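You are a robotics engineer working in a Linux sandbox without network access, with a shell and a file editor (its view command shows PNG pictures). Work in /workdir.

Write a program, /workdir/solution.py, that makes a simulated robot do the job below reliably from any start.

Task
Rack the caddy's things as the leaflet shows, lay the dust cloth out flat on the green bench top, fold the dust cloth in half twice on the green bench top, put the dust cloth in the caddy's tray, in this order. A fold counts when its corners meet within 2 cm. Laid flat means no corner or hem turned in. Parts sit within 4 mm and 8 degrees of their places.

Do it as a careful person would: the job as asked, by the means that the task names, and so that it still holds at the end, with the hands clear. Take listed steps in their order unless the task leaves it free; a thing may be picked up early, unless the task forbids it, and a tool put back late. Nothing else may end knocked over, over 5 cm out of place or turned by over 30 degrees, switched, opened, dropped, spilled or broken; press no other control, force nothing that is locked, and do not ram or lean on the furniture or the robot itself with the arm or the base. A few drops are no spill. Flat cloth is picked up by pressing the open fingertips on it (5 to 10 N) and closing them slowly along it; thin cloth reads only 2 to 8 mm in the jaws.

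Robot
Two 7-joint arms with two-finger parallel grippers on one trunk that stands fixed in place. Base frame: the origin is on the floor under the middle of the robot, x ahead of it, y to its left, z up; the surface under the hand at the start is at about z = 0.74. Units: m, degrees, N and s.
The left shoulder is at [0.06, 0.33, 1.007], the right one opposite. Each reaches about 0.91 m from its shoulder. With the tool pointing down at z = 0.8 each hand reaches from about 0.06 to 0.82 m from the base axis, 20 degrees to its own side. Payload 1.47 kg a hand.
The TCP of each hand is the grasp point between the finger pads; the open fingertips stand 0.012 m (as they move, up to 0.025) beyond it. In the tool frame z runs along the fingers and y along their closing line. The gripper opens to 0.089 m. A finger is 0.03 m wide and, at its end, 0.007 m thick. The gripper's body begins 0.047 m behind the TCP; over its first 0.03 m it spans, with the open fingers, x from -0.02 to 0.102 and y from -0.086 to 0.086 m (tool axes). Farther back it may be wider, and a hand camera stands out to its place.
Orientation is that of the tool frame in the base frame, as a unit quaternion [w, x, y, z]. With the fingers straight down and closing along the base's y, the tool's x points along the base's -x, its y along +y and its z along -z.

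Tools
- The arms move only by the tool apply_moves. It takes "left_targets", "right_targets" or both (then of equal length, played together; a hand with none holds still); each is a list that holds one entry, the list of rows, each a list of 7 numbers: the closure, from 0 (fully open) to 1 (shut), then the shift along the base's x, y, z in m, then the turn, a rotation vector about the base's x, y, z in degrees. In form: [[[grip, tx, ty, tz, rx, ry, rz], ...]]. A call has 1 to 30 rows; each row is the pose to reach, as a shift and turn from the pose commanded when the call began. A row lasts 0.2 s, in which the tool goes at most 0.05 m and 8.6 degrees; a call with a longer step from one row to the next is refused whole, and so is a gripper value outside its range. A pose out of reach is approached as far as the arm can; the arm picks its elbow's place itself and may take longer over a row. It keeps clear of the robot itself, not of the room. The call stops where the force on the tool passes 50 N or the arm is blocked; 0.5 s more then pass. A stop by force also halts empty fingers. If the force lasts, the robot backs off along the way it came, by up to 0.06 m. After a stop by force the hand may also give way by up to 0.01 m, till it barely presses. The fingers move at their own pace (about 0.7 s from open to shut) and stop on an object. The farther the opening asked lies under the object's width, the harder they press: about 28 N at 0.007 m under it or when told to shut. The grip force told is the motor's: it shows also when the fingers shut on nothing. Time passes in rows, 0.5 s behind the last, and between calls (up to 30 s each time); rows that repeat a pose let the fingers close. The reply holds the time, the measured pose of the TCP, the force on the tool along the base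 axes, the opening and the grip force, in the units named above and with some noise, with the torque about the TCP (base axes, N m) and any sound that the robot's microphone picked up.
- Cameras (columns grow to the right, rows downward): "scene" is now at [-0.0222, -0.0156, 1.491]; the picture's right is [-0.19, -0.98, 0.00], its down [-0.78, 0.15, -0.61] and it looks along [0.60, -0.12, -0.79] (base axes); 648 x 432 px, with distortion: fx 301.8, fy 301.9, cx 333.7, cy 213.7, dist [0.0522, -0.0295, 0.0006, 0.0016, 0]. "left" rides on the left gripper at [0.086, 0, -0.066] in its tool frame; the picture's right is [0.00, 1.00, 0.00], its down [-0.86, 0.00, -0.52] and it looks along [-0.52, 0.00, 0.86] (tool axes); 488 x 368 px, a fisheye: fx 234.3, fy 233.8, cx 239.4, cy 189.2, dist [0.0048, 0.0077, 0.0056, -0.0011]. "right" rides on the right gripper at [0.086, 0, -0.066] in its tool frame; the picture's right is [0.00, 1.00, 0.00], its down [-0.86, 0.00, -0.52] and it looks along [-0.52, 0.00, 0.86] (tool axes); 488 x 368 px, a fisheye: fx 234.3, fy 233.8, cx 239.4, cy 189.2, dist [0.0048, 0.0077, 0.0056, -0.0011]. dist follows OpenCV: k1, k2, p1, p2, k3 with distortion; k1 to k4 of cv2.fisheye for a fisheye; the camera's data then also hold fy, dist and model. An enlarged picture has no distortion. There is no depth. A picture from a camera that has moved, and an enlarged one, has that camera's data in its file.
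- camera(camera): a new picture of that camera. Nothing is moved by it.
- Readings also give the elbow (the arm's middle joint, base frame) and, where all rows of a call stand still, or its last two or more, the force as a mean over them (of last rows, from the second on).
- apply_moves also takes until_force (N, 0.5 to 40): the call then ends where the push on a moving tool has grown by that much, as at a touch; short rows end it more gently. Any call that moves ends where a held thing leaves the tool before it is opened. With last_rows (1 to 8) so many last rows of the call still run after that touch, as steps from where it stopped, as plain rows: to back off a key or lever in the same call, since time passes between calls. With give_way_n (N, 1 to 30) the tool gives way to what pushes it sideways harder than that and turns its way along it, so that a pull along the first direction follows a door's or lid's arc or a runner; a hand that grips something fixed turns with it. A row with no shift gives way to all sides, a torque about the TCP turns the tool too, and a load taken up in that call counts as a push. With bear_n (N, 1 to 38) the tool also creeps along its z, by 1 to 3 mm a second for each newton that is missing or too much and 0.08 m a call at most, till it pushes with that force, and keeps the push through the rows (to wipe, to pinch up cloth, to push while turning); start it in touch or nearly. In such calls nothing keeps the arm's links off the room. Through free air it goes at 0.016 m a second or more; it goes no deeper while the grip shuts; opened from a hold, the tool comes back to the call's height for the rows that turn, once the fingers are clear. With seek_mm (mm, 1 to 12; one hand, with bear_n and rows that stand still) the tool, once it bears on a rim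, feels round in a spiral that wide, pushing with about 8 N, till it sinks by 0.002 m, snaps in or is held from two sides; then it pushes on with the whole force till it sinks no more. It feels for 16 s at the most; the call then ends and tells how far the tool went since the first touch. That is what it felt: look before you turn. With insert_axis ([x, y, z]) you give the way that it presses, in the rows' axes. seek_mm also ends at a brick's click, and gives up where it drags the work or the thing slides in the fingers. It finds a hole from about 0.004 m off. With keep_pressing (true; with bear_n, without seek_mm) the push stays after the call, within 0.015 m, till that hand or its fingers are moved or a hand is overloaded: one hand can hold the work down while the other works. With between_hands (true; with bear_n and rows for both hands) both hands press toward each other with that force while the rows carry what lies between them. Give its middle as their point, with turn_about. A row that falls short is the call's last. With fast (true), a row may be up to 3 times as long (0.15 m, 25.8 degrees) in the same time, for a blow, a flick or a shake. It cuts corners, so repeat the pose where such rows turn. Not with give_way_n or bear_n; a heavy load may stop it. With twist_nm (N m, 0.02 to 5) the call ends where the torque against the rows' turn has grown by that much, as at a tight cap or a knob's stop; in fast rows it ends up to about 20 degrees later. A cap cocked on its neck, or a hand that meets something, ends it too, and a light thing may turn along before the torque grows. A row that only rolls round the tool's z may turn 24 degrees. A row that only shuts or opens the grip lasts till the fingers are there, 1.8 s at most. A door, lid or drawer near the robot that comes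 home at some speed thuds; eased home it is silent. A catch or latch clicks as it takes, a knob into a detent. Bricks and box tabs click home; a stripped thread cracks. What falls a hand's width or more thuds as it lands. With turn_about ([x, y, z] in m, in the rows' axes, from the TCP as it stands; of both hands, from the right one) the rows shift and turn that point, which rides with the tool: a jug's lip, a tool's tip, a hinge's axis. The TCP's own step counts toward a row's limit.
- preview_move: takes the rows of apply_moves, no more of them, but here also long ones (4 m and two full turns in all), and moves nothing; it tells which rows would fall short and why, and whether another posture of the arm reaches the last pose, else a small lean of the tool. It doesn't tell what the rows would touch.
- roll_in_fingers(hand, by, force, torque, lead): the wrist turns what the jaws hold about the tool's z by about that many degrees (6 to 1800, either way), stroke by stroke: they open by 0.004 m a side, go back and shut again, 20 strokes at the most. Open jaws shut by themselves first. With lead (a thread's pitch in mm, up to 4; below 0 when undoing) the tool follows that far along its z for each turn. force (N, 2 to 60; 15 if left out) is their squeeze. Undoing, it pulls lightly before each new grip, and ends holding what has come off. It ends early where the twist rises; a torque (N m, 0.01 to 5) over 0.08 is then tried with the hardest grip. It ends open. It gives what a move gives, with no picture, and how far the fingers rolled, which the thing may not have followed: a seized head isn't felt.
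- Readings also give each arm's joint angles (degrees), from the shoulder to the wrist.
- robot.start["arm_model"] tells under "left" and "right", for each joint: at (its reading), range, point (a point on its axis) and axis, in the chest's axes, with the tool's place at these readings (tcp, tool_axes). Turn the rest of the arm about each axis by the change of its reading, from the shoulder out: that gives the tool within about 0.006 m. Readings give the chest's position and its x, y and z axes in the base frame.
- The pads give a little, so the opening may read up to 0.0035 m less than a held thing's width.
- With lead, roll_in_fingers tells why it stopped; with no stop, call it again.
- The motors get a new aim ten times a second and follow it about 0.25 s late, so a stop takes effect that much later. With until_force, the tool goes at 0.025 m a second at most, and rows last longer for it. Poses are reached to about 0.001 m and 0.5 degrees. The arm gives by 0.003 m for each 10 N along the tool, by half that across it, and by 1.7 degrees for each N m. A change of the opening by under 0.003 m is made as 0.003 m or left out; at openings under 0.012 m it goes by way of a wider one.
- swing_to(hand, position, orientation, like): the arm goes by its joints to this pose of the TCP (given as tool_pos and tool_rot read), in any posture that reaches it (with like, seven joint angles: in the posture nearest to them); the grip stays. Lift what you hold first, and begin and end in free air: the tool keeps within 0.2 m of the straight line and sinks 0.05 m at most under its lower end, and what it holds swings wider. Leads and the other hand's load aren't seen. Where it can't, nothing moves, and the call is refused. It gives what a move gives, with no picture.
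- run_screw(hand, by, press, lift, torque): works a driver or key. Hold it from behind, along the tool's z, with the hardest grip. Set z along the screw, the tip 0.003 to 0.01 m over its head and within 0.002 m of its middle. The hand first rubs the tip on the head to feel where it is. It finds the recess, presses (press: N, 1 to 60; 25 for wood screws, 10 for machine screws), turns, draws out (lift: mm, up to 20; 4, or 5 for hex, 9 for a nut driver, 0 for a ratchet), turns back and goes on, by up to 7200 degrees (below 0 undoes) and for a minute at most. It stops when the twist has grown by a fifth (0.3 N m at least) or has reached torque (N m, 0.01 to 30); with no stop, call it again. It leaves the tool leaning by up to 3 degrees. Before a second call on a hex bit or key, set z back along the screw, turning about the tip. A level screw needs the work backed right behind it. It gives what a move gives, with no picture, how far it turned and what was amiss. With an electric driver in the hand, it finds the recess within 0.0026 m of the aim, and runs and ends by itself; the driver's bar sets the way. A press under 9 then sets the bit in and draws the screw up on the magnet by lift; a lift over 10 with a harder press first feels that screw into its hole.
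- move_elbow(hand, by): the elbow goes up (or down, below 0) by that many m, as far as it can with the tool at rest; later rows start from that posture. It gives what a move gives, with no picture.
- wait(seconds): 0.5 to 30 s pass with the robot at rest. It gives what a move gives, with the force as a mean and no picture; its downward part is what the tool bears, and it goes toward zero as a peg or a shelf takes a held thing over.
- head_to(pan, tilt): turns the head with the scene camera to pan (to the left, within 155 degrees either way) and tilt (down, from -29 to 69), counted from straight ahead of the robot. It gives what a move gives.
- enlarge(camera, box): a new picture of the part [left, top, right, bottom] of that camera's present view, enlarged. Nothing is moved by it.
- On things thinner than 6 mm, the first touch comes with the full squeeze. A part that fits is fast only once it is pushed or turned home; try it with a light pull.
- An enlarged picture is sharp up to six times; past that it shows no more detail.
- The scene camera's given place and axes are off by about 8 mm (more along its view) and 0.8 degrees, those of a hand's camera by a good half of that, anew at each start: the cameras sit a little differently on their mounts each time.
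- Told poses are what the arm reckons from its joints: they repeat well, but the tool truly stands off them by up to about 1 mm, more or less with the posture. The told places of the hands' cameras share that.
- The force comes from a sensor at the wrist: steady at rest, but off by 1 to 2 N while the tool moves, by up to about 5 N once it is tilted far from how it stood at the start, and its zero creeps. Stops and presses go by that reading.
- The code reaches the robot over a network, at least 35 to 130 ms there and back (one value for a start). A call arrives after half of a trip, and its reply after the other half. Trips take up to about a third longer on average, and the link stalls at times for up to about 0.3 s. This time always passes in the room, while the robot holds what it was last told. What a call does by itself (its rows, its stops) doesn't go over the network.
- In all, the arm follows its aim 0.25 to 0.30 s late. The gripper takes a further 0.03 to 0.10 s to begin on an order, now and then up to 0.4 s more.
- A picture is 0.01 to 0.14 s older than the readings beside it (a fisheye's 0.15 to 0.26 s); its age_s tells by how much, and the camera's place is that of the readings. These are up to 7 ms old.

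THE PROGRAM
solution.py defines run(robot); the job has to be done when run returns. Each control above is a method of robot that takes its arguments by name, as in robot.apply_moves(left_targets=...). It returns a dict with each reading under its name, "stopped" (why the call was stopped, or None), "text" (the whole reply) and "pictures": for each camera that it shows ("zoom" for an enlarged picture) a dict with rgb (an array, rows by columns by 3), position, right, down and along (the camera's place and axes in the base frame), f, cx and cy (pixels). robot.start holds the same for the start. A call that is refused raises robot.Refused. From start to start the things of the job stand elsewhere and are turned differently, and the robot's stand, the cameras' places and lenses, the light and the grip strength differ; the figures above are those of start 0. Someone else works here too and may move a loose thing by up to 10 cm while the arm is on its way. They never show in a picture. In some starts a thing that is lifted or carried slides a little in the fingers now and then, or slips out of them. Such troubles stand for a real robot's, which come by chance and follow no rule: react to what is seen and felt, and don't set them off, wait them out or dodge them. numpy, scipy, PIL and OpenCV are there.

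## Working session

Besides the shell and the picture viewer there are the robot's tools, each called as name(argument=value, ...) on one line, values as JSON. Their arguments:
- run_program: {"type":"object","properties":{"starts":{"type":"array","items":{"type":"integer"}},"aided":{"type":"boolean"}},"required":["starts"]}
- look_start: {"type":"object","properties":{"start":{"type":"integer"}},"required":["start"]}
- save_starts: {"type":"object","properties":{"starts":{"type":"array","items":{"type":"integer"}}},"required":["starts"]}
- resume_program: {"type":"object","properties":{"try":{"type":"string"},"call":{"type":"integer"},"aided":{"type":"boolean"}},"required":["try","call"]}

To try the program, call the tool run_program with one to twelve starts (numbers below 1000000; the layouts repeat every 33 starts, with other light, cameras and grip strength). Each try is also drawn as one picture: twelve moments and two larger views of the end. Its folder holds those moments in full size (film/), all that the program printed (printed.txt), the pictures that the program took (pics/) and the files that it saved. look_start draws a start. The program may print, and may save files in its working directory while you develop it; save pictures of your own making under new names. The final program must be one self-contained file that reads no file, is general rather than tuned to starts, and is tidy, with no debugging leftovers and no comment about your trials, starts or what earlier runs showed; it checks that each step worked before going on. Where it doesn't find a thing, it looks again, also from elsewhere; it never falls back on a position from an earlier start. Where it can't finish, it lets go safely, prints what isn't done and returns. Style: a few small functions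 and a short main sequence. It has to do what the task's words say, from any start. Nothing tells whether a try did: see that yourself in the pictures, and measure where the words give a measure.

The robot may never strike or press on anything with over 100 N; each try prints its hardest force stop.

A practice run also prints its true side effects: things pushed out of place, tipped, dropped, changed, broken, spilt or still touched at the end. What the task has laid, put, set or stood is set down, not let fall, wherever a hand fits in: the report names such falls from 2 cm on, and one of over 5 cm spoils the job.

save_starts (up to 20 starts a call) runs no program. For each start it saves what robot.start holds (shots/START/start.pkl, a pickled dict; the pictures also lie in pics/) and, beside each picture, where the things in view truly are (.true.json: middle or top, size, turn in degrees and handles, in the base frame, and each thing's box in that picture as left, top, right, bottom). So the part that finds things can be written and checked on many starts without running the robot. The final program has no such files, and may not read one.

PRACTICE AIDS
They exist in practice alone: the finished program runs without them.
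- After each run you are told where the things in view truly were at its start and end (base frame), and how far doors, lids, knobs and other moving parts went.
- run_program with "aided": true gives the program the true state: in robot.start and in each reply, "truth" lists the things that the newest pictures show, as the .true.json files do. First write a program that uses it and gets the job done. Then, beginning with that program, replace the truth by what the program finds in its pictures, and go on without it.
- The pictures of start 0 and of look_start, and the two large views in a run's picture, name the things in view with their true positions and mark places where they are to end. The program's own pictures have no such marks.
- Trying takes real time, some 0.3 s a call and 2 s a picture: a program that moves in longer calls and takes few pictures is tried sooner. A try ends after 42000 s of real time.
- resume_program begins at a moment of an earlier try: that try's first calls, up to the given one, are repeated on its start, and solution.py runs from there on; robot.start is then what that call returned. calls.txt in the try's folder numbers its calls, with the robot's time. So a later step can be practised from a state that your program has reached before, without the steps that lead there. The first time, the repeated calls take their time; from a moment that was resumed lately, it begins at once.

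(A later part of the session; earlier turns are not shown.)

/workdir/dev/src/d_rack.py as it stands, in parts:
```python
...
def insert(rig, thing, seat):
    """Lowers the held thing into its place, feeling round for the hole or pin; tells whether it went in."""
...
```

```bash
cd /workdir; cat dev/m_cloth.py; cat dev/debug.py; cat dev/src/e_sight.py
```

```text
VARIANT=START//33%3; INSET=(0.035,0.085)[START//99%2]
def run(robot):
    rig=begin(robot); note('VARIANT',VARIANT,'INSET',INSET)
    try:
        rig.park('left'); rig.call('head_to',pan=0,tilt=50); X0[0]=rig.true('green bench top')[0]['top'][0]-0.32
        survey=survey_caddy(rig,calibrate(rig,find_caddy(rig)))
        scene=rig.view('scene'); heap=Outline(scene,(0.62,0.25),0.76); y=min(0,heap.rim[:,1].min()-0.215)
        need=placed(CADDY_CORNERS,survey.frame)[:,1].max()-(y-0.2)
        if need>0.012: survey=slide_caddy(rig,survey,survey.frame[:2]-[0,need])
        edge=bench_edge(look_down(rig,np.array([bench_edge(scene,0)+0.15,y])),y); zone=Zone(edge,y); note('zone',zone,'true',X0[0])
        heap=Outline(look_down(rig,heap.centre,bearing('right',heap.centre)),heap.centre,0.75)
        note('heap',heap.corner(NEAR,1)-[X0[0],0],heap.corner(NEAR,-1)-[X0[0],0],heap.yaw); _corners(rig,'heap')
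        holds=corner_holds(heap,NEAR,0.7465)
        for h in('right','left'): rig.swing(h,in_reach(h,holds[h].but(z=0.9)))
        outline=spread_cloth(rig,zone,holds); note('FLAT')
        fold_once(rig,zone,outline)
        fold_again(rig,zone); packet=see_cloth(rig,zone,0.748); note('FOLD2')
        push_to_edge(rig,zone,packet); packet=see_cloth(rig,zone,0.748); note('PUSHED')
        lift_packet(rig,zone,packet); lay_packet(rig,np.array([zone.edge+0.17,zone.y]),0,BENCH_Z); see_cloth(rig,zone,0.748); note('CARRIED')
    except Failed as e: print('FAILED',e); rig.log('fail',SIDE); rig.view('scene'); rig.view('right')

import os,sys
np.set_printoptions(suppress=True,precision=4,linewidth=200)
START=int('0'+''.join(c for c in os.getcwd().split('start')[-1].split('_')[0] if c.isdigit()))
def note(*a): print(*[round(float(x),4) if isinstance(x,(float,np.floating)) else x for x in a])
def _log(s,tag='',hands=('right',)):
    r=s.readings; print(f"{tag} t={r['t']}",*[f"{h[0]}:{np.round(s.pose(h)[:3],4).tolist()} {np.round(s.pose(h)[3:6]).tolist()} F{r[h+'_contact_force']} T{r[h+'_torque']} w{r[h+'_gripper_width']} g{r[h+'_grip_force']}" for h in hands],r.get('sound',''))
def _true(s,n): return [t for t in s.readings.get('truth',[]) if t['name']==n]
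def _check(s,thing,spot):
    c=[t for t in s.readings.get('truth',[]) if all(w in t['name'] for w in thing.name.split())]
    if c: t=min(c,key=lambda t:distance(t['centre'][:2],spot[:2])); print('  truth',thing.name,'off',((spot[:2]-t['centre'][:2])*1000).round(1),'top',t['foot_top_z'][1],'tip',round(s.pose('right').z,4),'tilt',t['tilt'],'yaw',t['yaw'])
Rig.log=_log; Rig.true=_true; Rig.check=_check
_call=Rig.call
def call(s,tool,**k):
    r=_call(s,tool,**k)
    if r.get('stopped') and 'as much as' not in r['stopped']: print('STOPPED',r['stopped'][:120])
    return r
Rig.call=call
def begin(robot):
    if '/runs/' in os.getcwd(): sys.stdout=open('log.txt','w',buffering=1)
    return Rig(robot)
SCORES=[]
def _items(s): return [t for t in s.readings.get('truth',[]) if any(w in t['name'] for w in('pot','tape','sleeve','sponge')) and 'goal' not in t['name']]
def _audit(s,sv):
    print('survey t',s.readings['t'],'racked',len(sv.racked),'loose',len(sv.loose),' '.join(f"{n[:2]}{'?' if h>0.1 else ''}:{a}/{b}" for n,h,a,b in SCORES if a>0.3)); SCORES.clear()
    T=s.true("caddy's tray")
    if T:
        f=np.r_[T[0]['top'][:2],T[0]['yaw']]; print('  cerr',((sv.frame-f)[:2]*1000).round(1),round(wrap(sv.frame[2]-f[2]),1),'items',' '.join(f"{t['name'][:2]}{tuple(int(round(x)) for x in turned(t['centre'][:2]-f[:2],-f[2])*1000)}".replace(' ','')+(f"T{t['tilt']}" if t['tilt']>3 else '') for t in sorted(_items(s),key=lambda t:t['name'])))
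        for th,sp in sv.loose.items():
            c=[t for t in _items(s) if all(w in t['name'] for w in th.name.split())]
            e=min([distance(t['centre'][:2],sp[:2]) for t in c],default=9)
            if e>0.006: print('  WRONG',th.name,round(e,4))
Rig.audit=_audit
def _corners(s,tag):
    T=s.true('dust cloth')
    if T:
        C=np.array(T[0]['own_corners']); x0=X0[0]
        print(' ',tag,'true',((C-[x0,0,.74])*1000).round().astype(int).tolist(),'top',T[0]['top_z'],'open',T[0]['lies_open'],'spread',round(1000*max(distance(a[:2],b[:2]) for a in C for b in C)))
def _seen(s,o,zone):
    print('seen t',s.readings['t'],'c',((o.centre-[X0[0],0])*1000).round(),'size',(o.size*1000).round(),'yaw',round(o.yaw,1),'area',round(o.area/CLOTH**2,3),'dent',round(o.dent()*1000)); _corners(s,'')
def _peek(s,xy,r,z=0.76):
    if not hasattr(s,'head'): s.head=s.view('scene')
    X=np.r_[xy,z]; u,v=s.head.pixels(X); k=302*r/distance(X,s.head.position)
    s.call('enlarge',camera='scene',box=[int(max(0,u-1.5*k)),int(max(0,v-k)),int(min(648,u+1.5*k)),int(min(432,v+k))]); _corners(s,'peek')
X0=[0]; Rig.seen=_seen; Rig.peek=_peek
_move=Rig.move
def move(s,paths,*a,**k):
    r=_move(s,paths,*a,**k)
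    if not k.get('until_force') and not k.get('bear_n'):
        for h,p in paths.items():
            p=Pose(*np.atleast_2d(p)[-1]); q=s.pose(h); e=distance(p[:3],q[:3]); t=np.degrees((p.rotation*q.rotation.inv()).magnitude())
            if e>0.004 or t>2: print('SHORT',h,sys._getframe(1).f_code.co_name,np.round(p,3),round(e,3),round(t),s.readings[h+'_joint angles'])
    return r
Rig.move=move


# --------------------------------------------------------- seeing the cloth

CLOTH = 0.34  # its side
CLOTH_COLOUR = (170, 102, 32)
AWAY, LEFT = np.eye(2)
NEAR, FAR = -1, 1


class Outline:
    """The cloth's outline on the plane z: its area, its corners and the rectangle of its sides."""

    def __init__(self, view, centre, z):
        points = grid(centre, 0.35, 0.001)
        mask = likeness(cv2.GaussianBlur(view.plan(points, z), (0, 0), 1.0), CLOTH_COLOUR, 0.42) > 0.5
        mask = cv2.morphologyEx(mask.astype(np.uint8), cv2.MORPH_OPEN, np.ones((5, 5)))
        contour = max(cv2.findContours(mask, cv2.RETR_EXTERNAL, cv2.CHAIN_APPROX_NONE)[0], key=cv2.contourArea, default=None)
        self.area = 0 if contour is None else cv2.contourArea(contour) * 1e-6
        if self.area < 0.1 * CLOTH ** 2:
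            raise Failed("the cloth was not found")
        self.rim = points[0, 0] + 0.001 * contour[:, 0]
        middle, _, angle = cv2.minAreaRect(contour)
        box = np.r_[points[0, 0] + 0.001 * np.array(middle), wrap(angle, 0, 90)]
        local = turned(self.rim - box[:2], -box[2])
        central = abs(local) < 0.7 * local.max(axis=0)
        sides = np.array([[np.median(local[central[:, 1 - k] & (sign * local[:, k] > 0), k]) for k in (0, 1)] for sign in (-1, 1)])
        self.centre, self.yaw, self.size = placed(sides.mean(axis=0), box), box[2], sides[1] - sides[0]

    def point(self, away, left):
        return placed((away, left), np.r_[self.centre, self.yaw])

    def corner(self, end, side):
        return self.rim[np.argmax(self.rim @ turned((end, 1.3 * side), self.yaw))]

    def dent(self):
        """How far the worst corner or hem falls short of the spread cloth's."""
        local = abs(turned(self.rim - self.centre, -self.yaw))
        corners = [distance(self.rim, self.point(end * CLOTH / 2, side * CLOTH / 2)).min() for end in (-1, 1) for side in (-1, 1)]
        return max(CLOTH / 2 - local.max(axis=1).min(), *corners, *(CLOTH - self.size))


def bench_edge(view, y):
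    """Where the bench's green top begins."""
    points = grid((0.45, y), (0.27, 0.2), 0.001)
    green = np.percentile(likeness(view.plan(points, BENCH_Z), BENCH_COLOUR, 0.19), 70, axis=0) > 0.5
    first = np.flatnonzero(np.convolve(green, np.ones(20), "valid") == 20)
    if not first.size:
        raise Failed("the bench was not found")
    return points[0, first[0], 0]
```

```bash
cd /workdir; for s in 1 21 104 127; do echo "=== $s"; sed 's/, /,/g; s/ {}//; s/0\.\([0-9]\)/.\1/g' runs/019_start$s/log.txt | grep -vE "^(survey|  cerr|pinched|joints)" | cut -c1-210; done
```

```text
=== 1
VARIANT 0 INSET .035
mount [.4249 1.8034 .3399 7.8938 4.2584 2.666 ] .8733
caddy [  .6004  -.3797 149.3603] .8968
zone Zone(edge=np.float64(.3960000000000002),y=0) true .401
heap [.112 .448] [.062 .25 ] -7.0379
  heap true [[315,437,5],[105,453,5],[57,255,15],[283,230,5]] top .79 open .42 spread 316
SHORT left pinch [ .542  .432  .776 82.782  .303 -.344  0.   ] .007 0 [-11.2,19.2,-.9,123.5,1.2,37.3,69.9]
SHORT right pinch [ .496  .273  .782 82.942  4.082 3.222  0.   ] .009 1 [46.9,48.9,6.3,83.7,27.3,24.4,-55.7]
taut .131 t=61.6 l:[.5202,.1351,1.0999] [9.0,.0,-.0] F[-.1,.1,.0] T[-.04,-.01,-.01] w.0027 g27.6 r:[.5194,-.1338,1.0992] [9.0,.0,-.0] F[-.2,.2,.0] T[-.01,-.06,-.03] w.0024 g27.5 
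seen t 81.0 c [118.  10.] size [240. 330.] yaw 3.0 area .69 dent 100
   true [[231,200,1],[-7,161,-81],[-16,-157,-82],[251,-140,1]] top .75 open .78 spread 434
drawn t=91.0 l:[.7186,.1446,.7413] [.0,.0,.0] F[-1.0,.1,3.0] T[-.02,.02,-.01] w.0 g22.6 r:[.7182,-.1447,.7417] [.0,-.0,-.0] F[-.8,.9,2.6] T[-.05,-.02,.0] w.0 g22.3 
seen t 101.6 c [163. -11.] size [335. 331.] yaw .4 area .964 dent 12
   true [[337,173,1],[-3,159,1],[-2,-175,1],[340,-168,1]] top .746 open 1.0 spread 486
FLAT
SHORT left pinch [ .416 -.013  .773  .689  6.538 -.075  0.   ] .005 0 [8.2,22.1,37.1,126.4,-3.9,35.0,68.8]
SHORT right pinch [ .714 -.011  .773  .344  6.308  .134  0.   ] .008 0 [23.1,61.3,7.8,53.8,-1.9,6.2,31.2]
seen t 139.1 c [142.  -6.] size [331. 162.] yaw .0 area .473 dent 178
   true [[309,-100,1],[-28,-83,-10],[-24,-86,1],[316,-68,3]] top .756 open .52 spread 344
FOLD1 hem -.0856
under t=149.9 l:[.4258,.0601,.7252] [9.0,5.0,-7.0] F[-.1,-.4,.3] T[.08,.02,.02] w.0845 g.2 r:[.4249,-.0608,.7255] [-9.0,5.0,7.0] F[.1,.3,.1] T[-.04,.04,-.13] w.0845 g.0 
SHORT left grip_hem [ .392  .059  .742 90.    50.    -7.     0.   ] .004 1 [23.8,14.5,28.1,152.1,-123.9,46.7,-103.0]
SHORT right grip_hem [  .392  -.061   .742 -90.     50.      7.      0.   ] .005 1 [27.5,13.9,24.5,152.0,-123.6,45.9,-102.1]
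hem t=155.7 l:[.3943,.0586,.7457] [9.0,51.0,-7.0] F[2.1,.6,7.4] T[-.04,-.21,.05] w.0027 g28.6 r:[.3951,-.0599,.7464] [-91.0,51.0,7.0] F[2.2,-.4,8.6] T[-.14,-.22,-.17] w.0027 g28.1 
SHORT left follow [ .371  .059  1.078 90.    60.    -7.     0.   ] .006 1 [5.3,-43.6,8.8,153.6,-6.1,44.0,-175.4]
SHORT right follow [  .371  -.061   1.078 -90.     60.      7.      0.   ] .005 1 [51.6,-43.7,7.7,153.6,-6.5,44.8,-175.2]
  peek true [[-27,-81,-67],[-52,-81,259],[-47,-83,257],[-9,-51,-63]] top 1.005 open .08 spread 52
  peek true [[30,-70,2],[251,-81,121],[256,-83,120],[33,-53,1]] top .868 open .4 spread 226
folded t=169.6 l:[.4231,.0591,.7546] [9.0,38.0,-7.0] F[.1,-.3,.2] T[.06,-.01,.0] w.0027 g27.7 r:[.4234,-.0601,.754] [-9.0,38.0,7.0] F[.4,.3,.8] T[-.04,.06,-.1] w.0027 g28.2 
  peek true [[14,-66,1],[7,-81,32],[11,-83,29],[19,-49,1]] top .776 open .28 spread 35
seen t 185.6 c [90.  3.] size [178. 175.] yaw -3.4 area .268 dent 165
   true [[14,-66,1],[-6,-81,1],[0,-83,2],[20,-49,1]] top .765 open .3 spread 41
FOLD2
seen t 199.9 c [69.  3.] size [160. 177.] yaw -.8 area .241 dent 180
   true [[-12,-70,0],[-31,-85,-5],[-26,-87,-1],[-7,-53,1]] top .765 open .29 spread 40
PUSHED
under t=205.9 r:[.4258,-.05,.7259] [9.0,5.0,.0] F[.1,.4,.6] T[-.08,.09,-.16] w.0845 g.0 
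hem t=211.4 r:[.3935,-.0487,.7447] [9.0,51.0,.0] F[2.3,-.3,6.6] T[-.01,-.13,-.17] w.0035 g28.3 
  peek true [[-16,-69,1],[73,-86,215],[81,-87,216],[-13,-51,1]] top .957 open .21 spread 101
  peek true [[123,-102,1],[88,-84,26],[92,-85,24],[125,-84,1]] top .769 open .28 spread 39
seen t 233.6 c [179. -17.] size [184. 162.] yaw -3.7 area .249 dent 178
   true [[123,-102,1],[75,-83,1],[79,-83,4],[125,-84,1]] top .767 open .29 spread 52
CARRIED
=== 21
VARIANT 0 INSET .035
mount [ 1.8317 -5.1792  6.2915  1.6806  6.0091  3.0375] .9207
caddy [  .6584  -.5411 -57.8089] .9419
zone Zone(edge=np.float64(.4410000000000002),y=np.float64(-.00899999999999998)) true .451
heap [.0682 .4195] [.0352 .2185] -2.1211
  heap true [[272,427,5],[62,425,5],[31,224,15],[259,219,5]] top .79 open .42 spread 315
SHORT left pinch [ .551  .405  .776 87.893  .566 -.091  0.   ] .006 1 [-8.1,19.5,-.7,122.9,.6,37.4,78.6]
SHORT right pinch [ .518  .244  .782 87.984  1.601 3.403  0.   ] .009 1 [41.8,48.5,8.0,83.7,29.2,28.2,-65.4]
taut .126 t=62.8 l:[.5201,.1204,1.1002] [9.0,.0,.0] F[-.2,.1,-.4] T[-.02,-.03,-.03] w.0029 g28.0 r:[.5195,-.1374,1.0994] [9.0,-.0,-.0] F[-.2,.4,-.2] T[-.03,-.03,-.01] w.0029 g6.2 
seen t 84.3 c [105. -12.] size [216. 261.] yaw 8.1 area .483 dent 124
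   true [[101,75,1],[1,143,-95],[-14,-171,-86],[240,-111,1]] top .776 open .57 spread 349
drawn t=95.6 l:[.7646,.1365,.7452] [-.0,6.0,.0] F[-.4,.1,1.2] T[.01,.01,.01] w.0 g21.2 r:[.7641,-.1538,.741] [.0,4.0,.0] F[-.6,.7,2.1] T[.03,.03,-.01] w.0 g21.5 
seen t 105.1 c [171.  48.] size [320. 258.] yaw -9.7 area .709 dent 82
   true [[257,116,1],[42,203,1],[-13,-45,1],[318,-108,1]] top .761 open .75 spread 416
SHORT left pinch [ .774  .109  .779 -9.751 24.209 -4.384  0.   ] .011 1 [11.5,5.2,7.7,81.4,-18.5,25.8,2.6]
SHORT right pinch [ .764 -.065  .777 -9.391 24.199 -3.03   0.   ] .01 1 [24.2,52.8,-1.7,74.7,-2.4,33.4,48.2]
SHORT left follow [.52  .076 1.1   0.    0.    0.    0.   ] .004 0 [16.3,11.5,14.8,76.8,-3.3,92.2,31.0]
taut .086 t=126.9 l:[.5191,.08,1.1025] [.0,-.0,.0] F[-.3,-3.1,-.9] T[-.04,-.06,.04] w.002 g1.0 r:[.52,-.0983,1.1007] [-.0,.0,-.0] F[.1,2.9,.1] T[.07,.0,-.09] w.0023 g27.5 
FAILED the cloth was not found
fail t=146.1 l:[.3997,.4501,.9997] [-.0,-.0,.0] F[-.2,-.1,-.2] T[.02,-.04,.0] w.0887 g.1 r:[.5662,-.009,1.0447] [.0,12.0,.0] F[-.1,.2,.6] T[-.02,.01,-.01] w.0884 g.0 
=== 104
VARIANT 0 INSET .085
mount [ .2897  3.8949  .6659  7.4417 -1.5856 -1.2143] .9085
caddy [ .6892 -.4413 68.0864] .9355
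zone Zone(edge=np.float64(.34300000000000014),y=0) true .351
heap [.1567 .4883] [.1327 .2853] 1.1017
  heap true [[363,502,5],[153,492,5],[130,290,15],[357,293,5]] top .79 open .42 spread 315
SHORT left pinch [ .539  .476  .776 91.135  .403  .247  0.   ] .006 0 [-14.4,2.2,-2.5,121.8,1.3,38.0,73.3]
SHORT right pinch [ .514  .313  .782 91.259 -.252 3.408  0.   ] .009 1 [45.3,6.5,9.1,62.3,2.1,36.7,-56.9]
taut .141 t=61.0 l:[.5194,.1447,1.1006] [9.0,.0,.0] F[-.7,-1.1,.4] T[-.03,-.11,.0] w.0023 g27.7 r:[.5199,-.1436,1.0992] [9.0,-.0,-.0] F[-.1,1.4,-.3] T[-.03,-.02,.0] w.0029 g7.9 
seen t 8.2 c [122. -15.] size [249. 330.] yaw .0 area .716 dent 91
   true [[251,167,1],[-4,147,-83],[-14,-175,-83],[251,-173,1]] top .746 open .79 spread 433
drawn t=89.6 l:[.6664,.1455,.7413] [-.0,1.0,.0] F[-2.1,.5,3.7] T[-.01,-.44,.05] w.0 g22.4 r:[.6661,-.1442,.7422] [-.0,.0,.0] F[-1.4,.0,3.5] T[.0,-.01,.01] w.0 g22.7 
seen t 98.7 c [157. -14.] size [339. 332.] yaw 1.2 area .98 dent 10
   true [[329,173,1],[-14,151,1],[-3,-183,1],[338,-168,1]] top .746 open 1.0 spread 487
FLAT
SHORT left pinch [ .359 -.018  .772  .917  .233 -.457  0.   ] .004 0 [6.5,19.2,42.5,131.0,-21.8,36.2,66.1]
SHORT right pinch [ .66  -.012  .772  1.031  .459 -.11   0.   ] .008 1 [22.0,53.6,1.0,66.7,-9.4,6.6,31.5]
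seen t 136.7 c [144.  -2.] size [317. 162.] yaw -1.6 area .45 dent 178
   true [[307,-98,1],[-29,-78,-13],[-28,-77,-4],[312,-69,3]] top .758 open .51 spread 341
FOLD1 hem -.0855
FAILED swing_to was refused: it found no way there; nothing moved
fail t=136.7 l:[.3998,.4499,.9996] [.0,.0,.0] F[.1,-.1,.3] T[.03,.0,-.01] w.0888 g.0 r:[.4684,.0008,1.0448] [.0,12.0,-.0] F[-.1,.2,-.1] T[-.02,-.01,-.01] w.0888 g.1 
=== 127
VARIANT 0 INSET .085
mount [ 6.9495  .761  -1.7207 -2.15    7.3129  3.3226] .9192
caddy [ .6205 -.4941 11.187 ] .9419
zone Zone(edge=np.float64(.3930000000000002),y=0) true .401
heap [.1289 .5151] [.1089 .3141] 2.5791
  heap true [[334,534,5],[124,522,5],[103,319,15],[331,325,5]] top .79 open .43 spread 316
SHORT left pinch [ .562  .503  .776 92.755  .648  .016  0.   ] .007 1 [-11.0,24.9,-8.5,114.8,5.6,4.4,69.7]
SHORT right pinch [ .541  .343  .782 92.561 -1.148 36.588  0.   ] .011 1 [4.2,73.7,22.7,43.8,8.2,39.7,-55.6]
taut .136 t=61.4 l:[.5192,.1393,1.1] [9.0,.0,.0] F[-.1,-.3,-.4] T[.02,-.02,.0] w.0027 g5.4 r:[.52,-.1393,1.0986] [9.0,-.0,-.0] F[.5,.1,-.5] T[.0,.07,.01] w.0027 g4.1 
seen t 81.4 c [121. -11.] size [249. 330.] yaw .4 area .714 dent 91
   true [[250,172,1],[-7,155,-84],[-15,-168,-81],[251,-168,1]] top .748 open .79 spread 431
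drawn t=91.2 l:[.7164,.1448,.7419] [-.0,.0,.0] F[-1.2,.0,4.1] T[-.01,.04,.0] w.0 g21.9 r:[.7169,-.1453,.7441] [.0,1.0,-.0] F[1.0,.4,.6] T[-.04,.11,.01] w.0 g2.6 
seen t 102.7 c [145.  18.] size [321. 332.] yaw -7.3 area .913 dent 36
   true [[339,172,1],[3,213,1],[-24,-114,-38],[284,-164,1]] top .746 open 1.0 spread 470
STOPPED stopped in row 3 (right hand): the held thing left the tool; the commanded pose is now the measured one
SHORT right pinch [ .678 -.124  .777 -7.277 24.609 -2.375  0.   ] .011 1 [22.4,35.0,-3.5,106.9,-27.6,18.4,51.8]
taut .127 t=135.8 l:[.5205,.1301,1.1004] [.0,.0,.0] F[.2,-2.0,-.3] T[-.03,.0,.01] w.0023 g27.0 r:[.5213,-.1305,1.1008] [-.0,-.0,-.0] F[.2,1.8,-.6] T[.07,.06,-.01] w.0023 g27.1 
seen t 154.4 c [96. 11.] size [197. 305.] yaw .0 area .526 dent 143
   true [[-9,176,-137],[193,170,1],[167,-150,12],[-26,-150,-134]] top .771 open .61 spread 388
drawn t=165.8 l:[.7165,.1444,.7419] [.0,.0,-.0] F[-1.0,-1.4,4.0] T[-.07,.05,.01] w.0 g19.4 r:[.716,-.1435,.741] [.0,.0,.0] F[-1.2,2.3,3.2] T[.01,.01,.0] w.0 g21.9 
seen t 176.0 c [171.  -7.] size [333. 331.] yaw .0 area .956 dent 10
   true [[-6,168,1],[337,164,1],[335,-172,3],[1,-163,10]] top .75 open 1.0 spread 482
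FLAT
SHORT left pinch [ .426 -.009  .773  .23   6.653 -.331  0.   ] .005 0 [8.0,22.3,36.3,126.0,-31.0,34.7,67.3]
SHORT right pinch [ .72  -.006  .772 -.23   6.31   .446  0.   ] .007 1 [23.6,64.3,7.2,48.3,-1.1,62.6,31.0]
seen t 214.8 c [141.  -9.] size [312. 163.] yaw .0 area .436 dent 177
   true [[-18,-75,-25],[305,-79,1],[292,-90,2],[-40,-71,-9]] top .759 open .49 spread 345
FOLD1 hem -.086
under t=225.9 l:[.4228,.06,.7254] [9.0,5.0,-8.0] F[.2,-.4,-.4] T[.05,-.04,.03] w.0846 g.0 r:[.423,-.061,.7259] [-9.0,5.0,7.0] F[.4,-.4,-.3] T[.04,.02,.03] w.085 g.1 
hem t=231.5 l:[.3909,.0581,.7453] [9.0,51.0,-7.0] F[1.8,.4,6.3] T[.05,-.29,.06] w.0027 g26.8 r:[.3893,-.0608,.7432] [-9.0,5.0,7.0] F[.7,-.8,3.1] T[.12,-.06,-.02] w.0023 g26.8 
  peek true [[-57,-95,263],[-19,-73,-61],[-17,-102,-32],[-67,-34,268]] top 1.014 open .1 spread 84
  peek true [[244,-96,124],[34,-64,1],[71,-108,1],[236,-36,132]] top .875 open .4 spread 212
folded t=246.3 l:[.4213,.0594,.7542] [9.0,38.0,-7.0] F[.2,-.3,-.2] T[.05,-.04,.01] w.0027 g27.1 r:[.4225,-.062,.7533] [-9.0,38.0,6.0] F[.6,.0,-.1] T[.0,.05,-.01] w.0023 g27.0 
  peek true [[3,-97,35],[28,-65,1],[68,-109,1],[-4,-36,43]] top .789 open .29 spread 103
seen t 262.5 c [ 82. -10.] size [186. 177.] yaw 1.9 area .279 dent 163
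   true [[-8,-99,1],[28,-65,1],[68,-109,1],[-23,-40,0]] top .768 open .31 spread 114
FOLD2
seen t 275.5 c [66. -4.] size [177. 171.] yaw .0 area .269 dent 169
   true [[-30,-92,-9],[5,-60,1],[44,-105,1],[-43,-32,-8]] top .768 open .32 spread 114
PUSHED
under t=281.3 r:[.4222,-.0046,.7256] [9.0,5.0,-.0] F[.7,-.5,-.4] T[.05,.03,.03] w.0846 g.1 
hem t=286.9 r:[.3902,-.0042,.7436] [9.0,5.0,.0] F[1.9,.1,3.9] T[.11,-.16,.0] w.0035 g26.4 
  peek true [[34,-2,178],[5,-59,1],[43,-105,1],[75,-47,239]] top .979 open .21 spread 103
  peek true [[77,-84,16],[131,-70,1],[172,-112,1],[86,-41,50]] top .79 open .32 spread 112
seen t 311.1 c [176.  -4.] size [190. 177.] yaw -1.2 area .294 dent 163
   true [[75,-85,1],[131,-70,1],[172,-112,1],[57,-41,8]] top .769 open .34 spread 135
CARRIED
```

```bash
cd /workdir; for s in 43 52 138 147 80 90 185 168; do echo "=== $s"; sed 's/, /,/g; s/ {}//; s/0\.\([0-9]\)/.\1/g' runs/019_start$s/log.txt | grep -vE "^(survey|  cerr|pinched|joints|mount|caddy|heap|  heap|SHORT .* pinch|under|drawn|zone|VARIANT|FLAT|PUSHED|FOLD2|CARR)" | sed 's/ l:.*//; s/ r:.*//; s/ open.*spread/ spr/' | tr '\n' '|' | sed 's/|   true/ true/g' | tr '|' '\n' | cut -c1-170; done; cat dev/show.py
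```

```text
=== 43
taut .124 t=62.8
seen t 83.7 c [108. -44.] size [223. 300.] yaw 8.1 area .592 dent 117 true [[160,148,1],[-10,112,-100],[-14,-211,-83],[245,-171,1]] top .769 spr 399
seen t 105.2 c [171. -37.] size [332. 331.] yaw -3.2 area .945 dent 17 true [[347,128,7],[24,144,1],[-5,-187,1],[336,-206,1]] top .761 spr 472
  peek true [[317,-83,13],[-4,-38,1],[-35,-69,-14],[294,-88,3]] top .765 spr 352
FOLD1 hem -.085
hem t=146.7
  peek true [[-17,5,-82],[-35,-33,232],[-50,-65,258],[-32,-49,-41]] top 1.006 spr 77
  peek true [[0,-7,4],[269,-33,96],[254,-65,121],[55,-59,1]] top .868 spr 270
folded t=16.4
  peek true [[-6,-4,1],[56,-38,3],[5,-66,28],[52,-59,1]] top .786 spr 80
seen t 178.3 c [83. 12.] size [188. 172.] yaw -4.8 area .269 dent 168 true [[-5,-4,1],[56,-38,3],[-23,-65,-7],[52,-59,1]] top .785 spr 83
seen t 191.6 c [73. 12.] size [169. 171.] yaw .0 area .251 dent 171 true [[-21,1,-5],[38,-36,3],[-21,-56,-32],[34,-56,1]] top .784 spr 79
hem t=203.8
  peek true [[-22,1,-2],[38,-36,3],[77,-51,189],[34,-56,1]] top .954 spr 112
  peek true [[53,-46,1],[166,-149,1],[107,-114,1],[118,-99,1]] top .79 spr 153
seen t 226.1 c [167. -27.] size [159. 170.] yaw 17.2 area .26 dent 181 true [[53,-46,1],[169,-150,1],[105,-120,1],[118,-99,1]] top .791 spr 156
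=== 52
taut .143 t=63.6
seen t 84.5 c [123. -19.] size [250. 331.] yaw -.3 area .72 dent 90 true [[252,162,1],[-10,148,-83],[-16,-177,-80],[251,-178,1]] top .745 spr 432
seen t 105.3 c [153. -27.] size [323. 334.] yaw 6.0 area .938 dent 31 true [[301,170,1],[-28,126,-22],[-1,-207,1],[338,-169,1]] top .745 spr 483
SHORT left follow [.52  .116 1.1   0.    0.    0.    0.   ] .004 1 [7.3,7.1,19.3,83.1,-2.9,89.9,26.5]
SHORT right follow [ .52  -.126  1.1    0.     0.     0.     0.   ] .005 0 [15.5,6.2,8.8,83.6,-1.3,9.1,24.3]
taut .120 t=127.8
seen t 146.5 c [ 97. -21.] size [195. 332.] yaw .0 area .56 dent 145 true [[-21,156,-136],[195,149,1],[183,-189,1],[-24,-168,-144]] top .746 spr 401
seen t 169.5 c [172. -10.] size [335. 332.] yaw .0 area .969 dent 10 true [[-6,165,1],[335,166,1],[337,-172,1],[-3,-172,1]] top .746 spr 481
  peek true [[-43,-76,-24],[292,-89,1],[300,-88,2],[-36,-87,-13]] top .767 spr 343
FOLD1 hem -.0844
hem t=212.7
  peek true [[-65,-70,277],[-27,-41,-45],[-16,-60,-41],[-59,-83,273]] top 1.017 spr 53
  peek true [[238,-71,139],[55,-59,3],[56,-71,1],[244,-84,135]] top .879 spr 191
folded t=226.5
  peek true [[-5,-71,51],[38,-57,1],[39,-68,1],[0,-83,46]] top .792 spr 46
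seen t 243.9 c [86. -3.] size [192. 180.] yaw -6.2 area .282 dent 160 true [[-26,-71,-6],[38,-57,3],[40,-68,1],[-18,-84,0]] top .791 spr 66
seen t 258.1 c [77. -1.] size [182. 180.] yaw -7.3 area .269 dent 160 true [[-33,-67,-18],[26,-54,3],[27,-65,1],[-30,-80,-5]] top .79 spr 62
hem t=269.8
SHORT right lift_packet [ .543 -.044  .942 90.    30.     0.     0.   ] .004 1 [-4.5,58.4,101.2,119.4,-86.3,79.6,-5.8]
  peek true [[73,-67,227],[23,-53,3],[23,-65,1],[79,-80,223]] top .967 spr 62
  peek true [[89,-77,38],[135,-87,3],[137,-99,1],[95,-90,35]] top .779 spr 53
seen t 291.7 c [194. -27.] size [174. 165.] yaw -9.0 area .245 dent 175 true [[67,-71,1],[135,-87,3],[137,-99,1],[78,-85,1]] top .778 spr 75
=== 138
SHORT right follow [ .52  -.078  1.1   90.     0.     0.     0.   ] .005 1 [51.6,11.4,-27.9,78.3,6.0,91.1,-65.4]
taut .142 t=6.1
seen t 79.8 c [120. -17.] size [248. 330.] yaw -.2 area .709 dent 92 true [[250,164,1],[-10,152,-84],[-17,-173,-82],[248,-177,1]] top .746 spr 430
seen t 97.7 c [160. -10.] size [338. 333.] yaw .2 area .98 dent 13 true [[335,173,1],[-7,158,1],[-2,-174,1],[338,-169,1]] top .745 spr 484
  peek true [[316,-79,1],[-26,-78,-6],[-21,-80,3],[318,-70,3]] top .768 spr 344
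FOLD1 hem -.0848
hem t=139.7
  peek true [[-31,-14,-71],[-49,-75,258],[-46,-78,257],[25,-12,1]] top 1.007 spr 97
  peek true [[34,-13,3],[254,-74,121],[257,-77,120],[38,-5,1]] top .87 spr 232
folded t=153.4
  peek true [[18,-4,3],[6,-76,28],[9,-78,26],[25,3,1]] top .773 spr 83
seen t 171.2 c [94. 18.] size [179. 193.] yaw -1.5 area .289 dent 161 true [[18,-4,2],[-5,-72,1],[4,-78,3],[25,3,1]] top .766 spr 84
seen t 185.6 c [69. 17.] size [154. 202.] yaw -2.1 area .265 dent 186 true [[-12,-21,1],[-25,-92,-2],[-15,-96,3],[-6,-13,1]] top .764 spr 83
hem t=196.8
  peek true [[-17,-20,3],[32,-7,164],[28,-38,178],[-11,-12,1]] top .971 spr 51
  peek true [[120,-49,2],[98,-40,1],[94,-89,1],[125,-41,1]] top .78 spr 57
seen t 219.7 c [174.   8.] size [188. 184.] yaw 2.7 area .288 dent 156 true [[120,-49,1],[98,-40,1],[95,-90,1],[125,-41,1]] top .763 spr 57
=== 147
taut .139 t=64.1
seen t 84.2 c [ 124. -136.] size [251. 331.] yaw .4 area .722 dent 89 true [[254,45,1],[-13,31,-78],[-18,-294,-80],[252,-295,1]] top .745 spr 435
seen t 106.4 c [ 167. -129.] size [337. 333.] yaw .0 area .975 dent 12 true [[340,53,1],[-3,41,1],[0,-292,1],[341,-287,1]] top .746 spr 484
SHORT left fold_once [ .468 -.129  .91   .344  6.309 -.096  0.   ] .068 0 [7.4,45.8,58.0,9.9,-47.9,65.4,77.4]
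SHORT right fold_once [ .768 -.129  .91   0.     9.807  1.093  0.   ] .055 2 [15.5,55.4,2.0,5.2,-3.7,66.4,17.8]
SHORT left fold_once [.44  .026 .752 0.    6.309 0.    0.   ] .2 0 [8.9,44.6,58.6,89.2,-46.3,67.7,77.5]
SHORT right fold_once [ .74   .026  .752  0.    13.046  3.712  0.   ] .212 7 [14.4,5.0,2.2,55.5,-3.4,67.5,16.7]
  peek true [[311,-88,1],[-24,-77,0],[-45,-171,0],[288,-196,1]] top .88 spr 366
FOLD1 hem -.2848
hem t=148.7
FAILED the cloth is not in the fingers
fail t=148.7
=== 80
taut .139 t=59.3
seen t 8.1 c [120. -61.] size [248. 330.] yaw .4 area .711 dent 92 true [[251,120,1],[-6,107,-83],[-17,-220,-81],[249,-221,1]] top .745 spr 433
seen t 98.9 c [162. -52.] size [338. 332.] yaw .0 area .976 dent 11 true [[340,129,1],[-3,119,1],[-2,-217,1],[339,-212,1]] top .746 spr 486
seen t 135.0 c [136.  -0.] size [330. 158.] yaw -.7 area .456 dent 182 true [[306,-74,1],[-27,-49,-15],[-27,-77,-5],[309,-71,4]] top .756 spr 337
FOLD1 hem -.0846
SHORT right follow [ .274 -.015  .725 90.    50.     0.     .085] .042 0 [9.4,41.6,76.5,151.0,-95.9,87.8,67.4]
SHORT right follow [ .276 -.015  .767 90.    50.     0.     .085] .031 0 [9.4,41.6,76.2,151.0,-96.2,87.7,67.3]
SHORT right grip_hem [ .24  -.015  .742 90.    50.     0.     0.   ] .014 0 [1.5,42.3,74.9,15.7,-97.0,88.3,67.9]
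hem t=142.8
  peek true [[-81,36,-159],[-27,67,9],[-57,-68,259],[-67,-74,-66]] top 1.001 spr 147
  peek true [[-36,13,-89],[80,93,1],[245,-67,123],[-1,-83,1]] top .864 spr 292
folded t=156.3
  peek true [[-39,13,-95],[72,93,1],[1,-41,8],[-1,-86,1]] top .797 spr 193
seen t 168.3 c [73. -7.] size [155. 138.] yaw 4.9 area .194 dent 202 true [[-37,13,-97],[70,93,1],[11,-48,7],[-1,-87,1]] top .796 spr 193
seen t 18.1 c [59. -5.] size [134. 140.] yaw 9.2 area .172 dent 206 true [[-36,16,-114],[49,92,1],[-7,-50,8],[-17,-87,-2]] top .797 spr 191
SHORT right follow [ .274 -.05   .725 90.    50.     0.     .085] .042 0 [-.7,54.6,83.3,158.0,-102.1,10.7,67.1]
SHORT right follow [ .276 -.05   .767 90.    50.     0.     .085] .031 0 [-1.0,54.6,83.3,158.1,-102.3,10.5,66.8]
SHORT right grip_hem [ .24  -.05   .742 90.    50.     0.     0.   ] .012 0 [.4,55.0,81.5,157.8,-103.3,101.1,67.8]
hem t=187.8
  peek true [[102,-47,75],[40,-8,73],[85,-39,209],[12,-109,1]] top .954 spr 109
  peek true [[203,-121,6],[200,-5,1],[99,-82,20],[159,-105,1]] top .8 spr 127
seen t 209.8 c [184. -72.] size [143. 117.] yaw 7.1 area .153 dent 223 true [[206,-121,3],[200,-5,1],[97,-82,23],[159,-106,1]] top .799 spr 129
=== 90
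taut .138 t=56.4
seen t 76.4 c [125. -88.] size [250. 329.] yaw .0 area .715 dent 90 true [[251,93,1],[-8,72,-83],[-18,-248,-81],[251,-247,1]] top .745 spr 434
seen t 96.8 c [164. -86.] size [336. 332.] yaw .5 area .971 dent 11 true [[332,97,1],[-10,77,1],[-3,-256,1],[338,-244,1]] top .746 spr 487
seen t 134.0 c [141.  -6.] size [302. 156.] yaw .0 area .41 dent 184 true [[291,-90,3],[-32,-53,-27],[-24,-84,-12],[291,-72,12]] top .769 spr 325
FOLD1 hem -.0847
SHORT right grip_hem [ .441 -.015  .742 90.    50.     0.     0.   ] .005 1 [-4.2,38.0,58.0,139.3,-117.5,66.6,52.7]
hem t=145.1
SHORT right follow [ .42  -.015  1.078 90.    40.     0.     0.   ] .005 1 [-62.9,33.7,133.7,125.3,-64.1,76.6,-1.4]
  peek true [[-62,-71,-60],[-56,-50,271],[-55,-80,262],[-23,-6,-31]] top 1.011 spr 81
  peek true [[16,-73,1],[248,-51,134],[254,-83,127],[39,-20,1]] top .874 spr 238
folded t=158.8
  peek true [[-17,-71,1],[-3,-50,37],[6,-84,27],[25,-10,1]] top .788 spr 76
seen t 17.5 c [83. -6.] size [164. 145.] yaw 1.8 area .211 dent 195 true [[-17,-71,1],[-16,-50,2],[1,-84,2],[24,-9,1]] top .787 spr 78
seen t 183.1 c [59. -1.] size [156. 147.] yaw 1.4 area .196 dent 193 true [[-37,-69,-18],[-38,-48,-13],[-24,-81,-4],[7,0,1]] top .788 spr 87
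SHORT right grip_hem [ .441 -.042  .742 90.    50.     0.     0.   ] .005 1 [-23.7,57.6,72.6,145.7,-128.6,83.8,42.8]
hem t=194.7
SHORT right lift_packet [ .541 -.042  .942 90.    30.     0.     0.   ] .006 1 [-4.2,58.3,101.1,119.7,-86.4,79.6,-5.5]
  peek true [[71,-71,225],[71,-52,226],[79,-85,211],[-19,-50,0]] top .966 spr 104
  peek true [[87,-154,39],[87,-134,40],[96,-167,26],[165,-176,1]] top .78 spr 89
seen t 216.5 c [178. -95.] size [190. 147.] yaw .5 area .24 dent 193 true [[66,-152,1],[69,-131,3],[86,-166,1],[165,-177,1]] top .772 spr 106
=== 185
taut .141 t=66.6
seen t 85.5 c [118. -14.] size [247. 330.] yaw .3 area .709 dent 93 true [[249,167,1],[-9,151,-84],[-16,-174,-84],[247,-174,1]] top .745 spr 432
seen t 106.1 c [157. -13.] size [338. 331.] yaw .7 area .975 dent 11 true [[333,170,1],[-10,153,1],[-6,-180,1],[336,-171,1]] top .746 spr 487
seen t 143.6 c [139.  -4.] size [323. 163.] yaw -1.0 area .458 dent 177 true [[301,-102,1],[-31,-73,-20],[-27,-84,-8],[312,-69,3]] top .758 spr 343
FOLD1 hem -.0851
hem t=155.7
  peek true [[-22,-78,-67],[-68,-50,234],[-63,-79,250],[-15,-49,-69]] top 1.006 spr 57
  peek true [[24,-94,2],[236,-51,93],[243,-82,115],[25,-78,1]] top .868 spr 219
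folded t=169.7
  peek true [[21,-93,2],[-10,-56,1],[-8,-81,13],[22,-77,1]] top .773 spr 48
seen t 182.2 c [81. -4.] size [184. 164.] yaw .0 area .253 dent 176 true [[22,-93,2],[-12,-68,1],[-5,-82,1],[23,-77,1]] top .769 spr 42
seen t 196.2 c [62. -2.] size [168. 165.] yaw .0 area .231 dent 175 true [[-5,-90,2],[-26,-67,-22],[-28,-80,-7],[-3,-74,1]] top .768 spr 31
hem t=207.6
  peek true [[-5,-90,2],[-36,-44,16],[26,-23,180],[-3,-74,1]] top .956 spr 74
  peek true [[120,-78,1],[226,74,6],[86,-75,1],[122,-62,1]] top .789 spr 204
seen t 229.8 c [182.   6.] size [176. 164.] yaw -1.1 area .244 dent 176 true [[120,-78,2],[227,74,6],[90,-73,1],[122,-62,1]] top .783 spr 201
=== 168
wall [-.1143  .0093] shift [ 0.    -.025] lever -.002 t=33.2
slid t=34.4
taut .135 t=77.5
seen t 97.5 c [122. -12.] size [250. 330.] yaw .0 area .715 dent 90 true [[252,168,1],[-11,153,-83],[-16,-167,-82],[251,-172,1]] top .746 spr 429
seen t 118.8 c [165.  -9.] size [337. 332.] yaw .3 area .973 dent 11 true [[338,171,1],[-3,160,1],[-2,-171,3],[339,-170,1]] top .747 spr 482
seen t 158.3 c [147.  -9.] size [309. 162.] yaw -1.6 area .434 dent 178 true [[308,-92,1],[-12,-50,-10],[-32,-73,-17],[293,-94,2]] top .758 spr 341
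FOLD1 hem -.0849
hem t=17.7
  peek true [[-32,-61,-82],[-65,-32,220],[-72,-59,256],[-13,-48,-55]] top 1.015 spr 60
  peek true [[-5,-80,1],[232,-47,90],[233,-61,117],[34,-90,1]] top .876 spr 239
folded t=184.4
  peek true [[-27,-72,-2],[15,-42,4],[-11,-49,12],[17,-92,1]] top .788 spr 52
seen t 195.9 c [ 78. -15.] size [125. 123.] yaw 11.4 area .162 dent 217 true [[-33,-74,-12],[9,-49,4],[-15,-73,1],[10,-95,1]] top .788 spr 49
seen t 208.8 c [37.  2.] size [108. 139.] yaw .0 area .133 dent 232 true [[-24,-30,-75],[-29,-17,-16],[-35,-33,-44],[-18,-61,-42]] top .787 spr 45
SHORT right grip_hem [ .391  .017  .742 90.    50.     0.     0.   ] .006 1 [-6.7,58.8,72.2,14.1,-119.9,91.2,47.9]
hem t=22.8
SHORT right lift_packet [ .491  .017  .942 90.    30.     0.     0.   ] .006 1 [-29.6,59.7,101.9,118.4,-86.6,85.8,2.9]
  peek true [[77,-32,161],[68,-12,224],[52,-19,203],[39,-35,179]] top .984 spr 38
  peek true [[107,-57,1],[83,-27,40],[71,-34,16],[60,-59,1]] top .799 spr 47
seen t 243.3 c [138.  -7.] size [138. 149.] yaw -1.8 area .172 dent 202 true [[110,-56,1],[75,-24,22],[46,-41,1],[58,-64,1]] top .781 spr 66
import sys,glob
sys.path.insert(0,'/workdir/dev')
from cam import *
d=sorted(glob.glob('/workdir/runs/*'+sys.argv[1]+'*'))[-1] if not sys.argv[1].startswith('L') else sorted(glob.glob('/workdir/runs/*'))[-1]
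fs=[f for f in sorted(glob.glob(d+'/pics/*.png')) if not f.split('/')[-1].startswith('000')]
sel=sys.argv[2] if len(sys.argv)>2 else ':'
kind=sys.argv[5] if len(sys.argv)>5 else ''
fs=[f for f in fs if kind in f.split('/')[-1]]
fs=eval(f'fs[{sel}]') if ':' in sel else [fs[int(i)] for i in sel.split(',')]
n=int(sys.argv[3]) if len(sys.argv)>3 else 3; s=float(sys.argv[4]) if len(sys.argv)>4 else 0.75
ims=[]
for f in fs:
    i=cv2.resize(cv2.imread(f),None,fx=s,fy=s,interpolation=cv2.INTER_AREA if s<1 else cv2.INTER_CUBIC);cv2.putText(i,f.split('/')[-1][:-4],(3,14),0,0.45,(0,255,255),1);ims.append(i)
cv2.imwrite('/tmp/a.png',tile(ims,n));print(d,len(fs))
```

```bash
cd /workdir; ls runs/019_start1/pics/*.png | xargs -n1 basename | tr '\n' ' '; dev/py dev/show.py 019_start1 : 4 0.5 right >/dev/null; cat > /tmp/sh.py <<'E'
import sys,glob
sys.path.insert(0,'/workdir/dev')
from cam import *
E
sed -i "s#d=sorted(glob.glob('/workdir/runs/\*'+sys.argv\[1\]+'\*'))\[-1\] if not#d=('/workdir/runs/'+sys.argv[1] if __import__('os').path.isdir('/workdir/runs/'+sys.argv[1]) else sorted(glob.glob('/workdir/runs/*'+sys.argv[1]+'*'))[-1]) if not#" dev/show.py; dev/py dev/show.py 019_start1 -22: 5 0.62
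```

```text
000_left.png 000_right.png 000_scene.png 005_scene.png 009_right.png 011_right.png 015_right.png 018_right.png 019_scene.png 021_zoom.png 024_zoom.png 053_zoom.png 066_zoom.png 086_zoom.png 092_right.png 094_right.png 096_right.png 100_scene.png 101_zoom.png 103_zoom.png 105_zoom.png 115_zoom.png 124_zoom.png 128_right.png 130_right.png 132_right.png 134_zoom.png 138_zoom.png 147_zoom.png 
python3.13: can't open file '/workdir/dev/dev/show.py': [Errno 2] No such file or directory
python3.13: can't open file '/workdir/dev/dev/show.py': [Errno 2] No such file or directory
```

View /tmp/a.png

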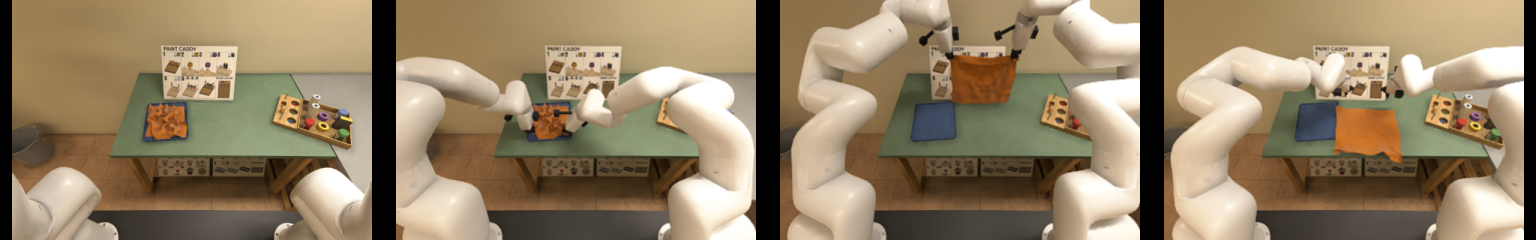

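```bash
cd /workdir; cat dev/py; dev/py show.py 019_start1 -17: 5 0.62
```

```text
#!/bin/bash
cd /workdir/dev; PYTHONPATH=$PYTHONPATH:/workdir/dev exec python3 "$@"
/workdir/runs/019_start1 17
```

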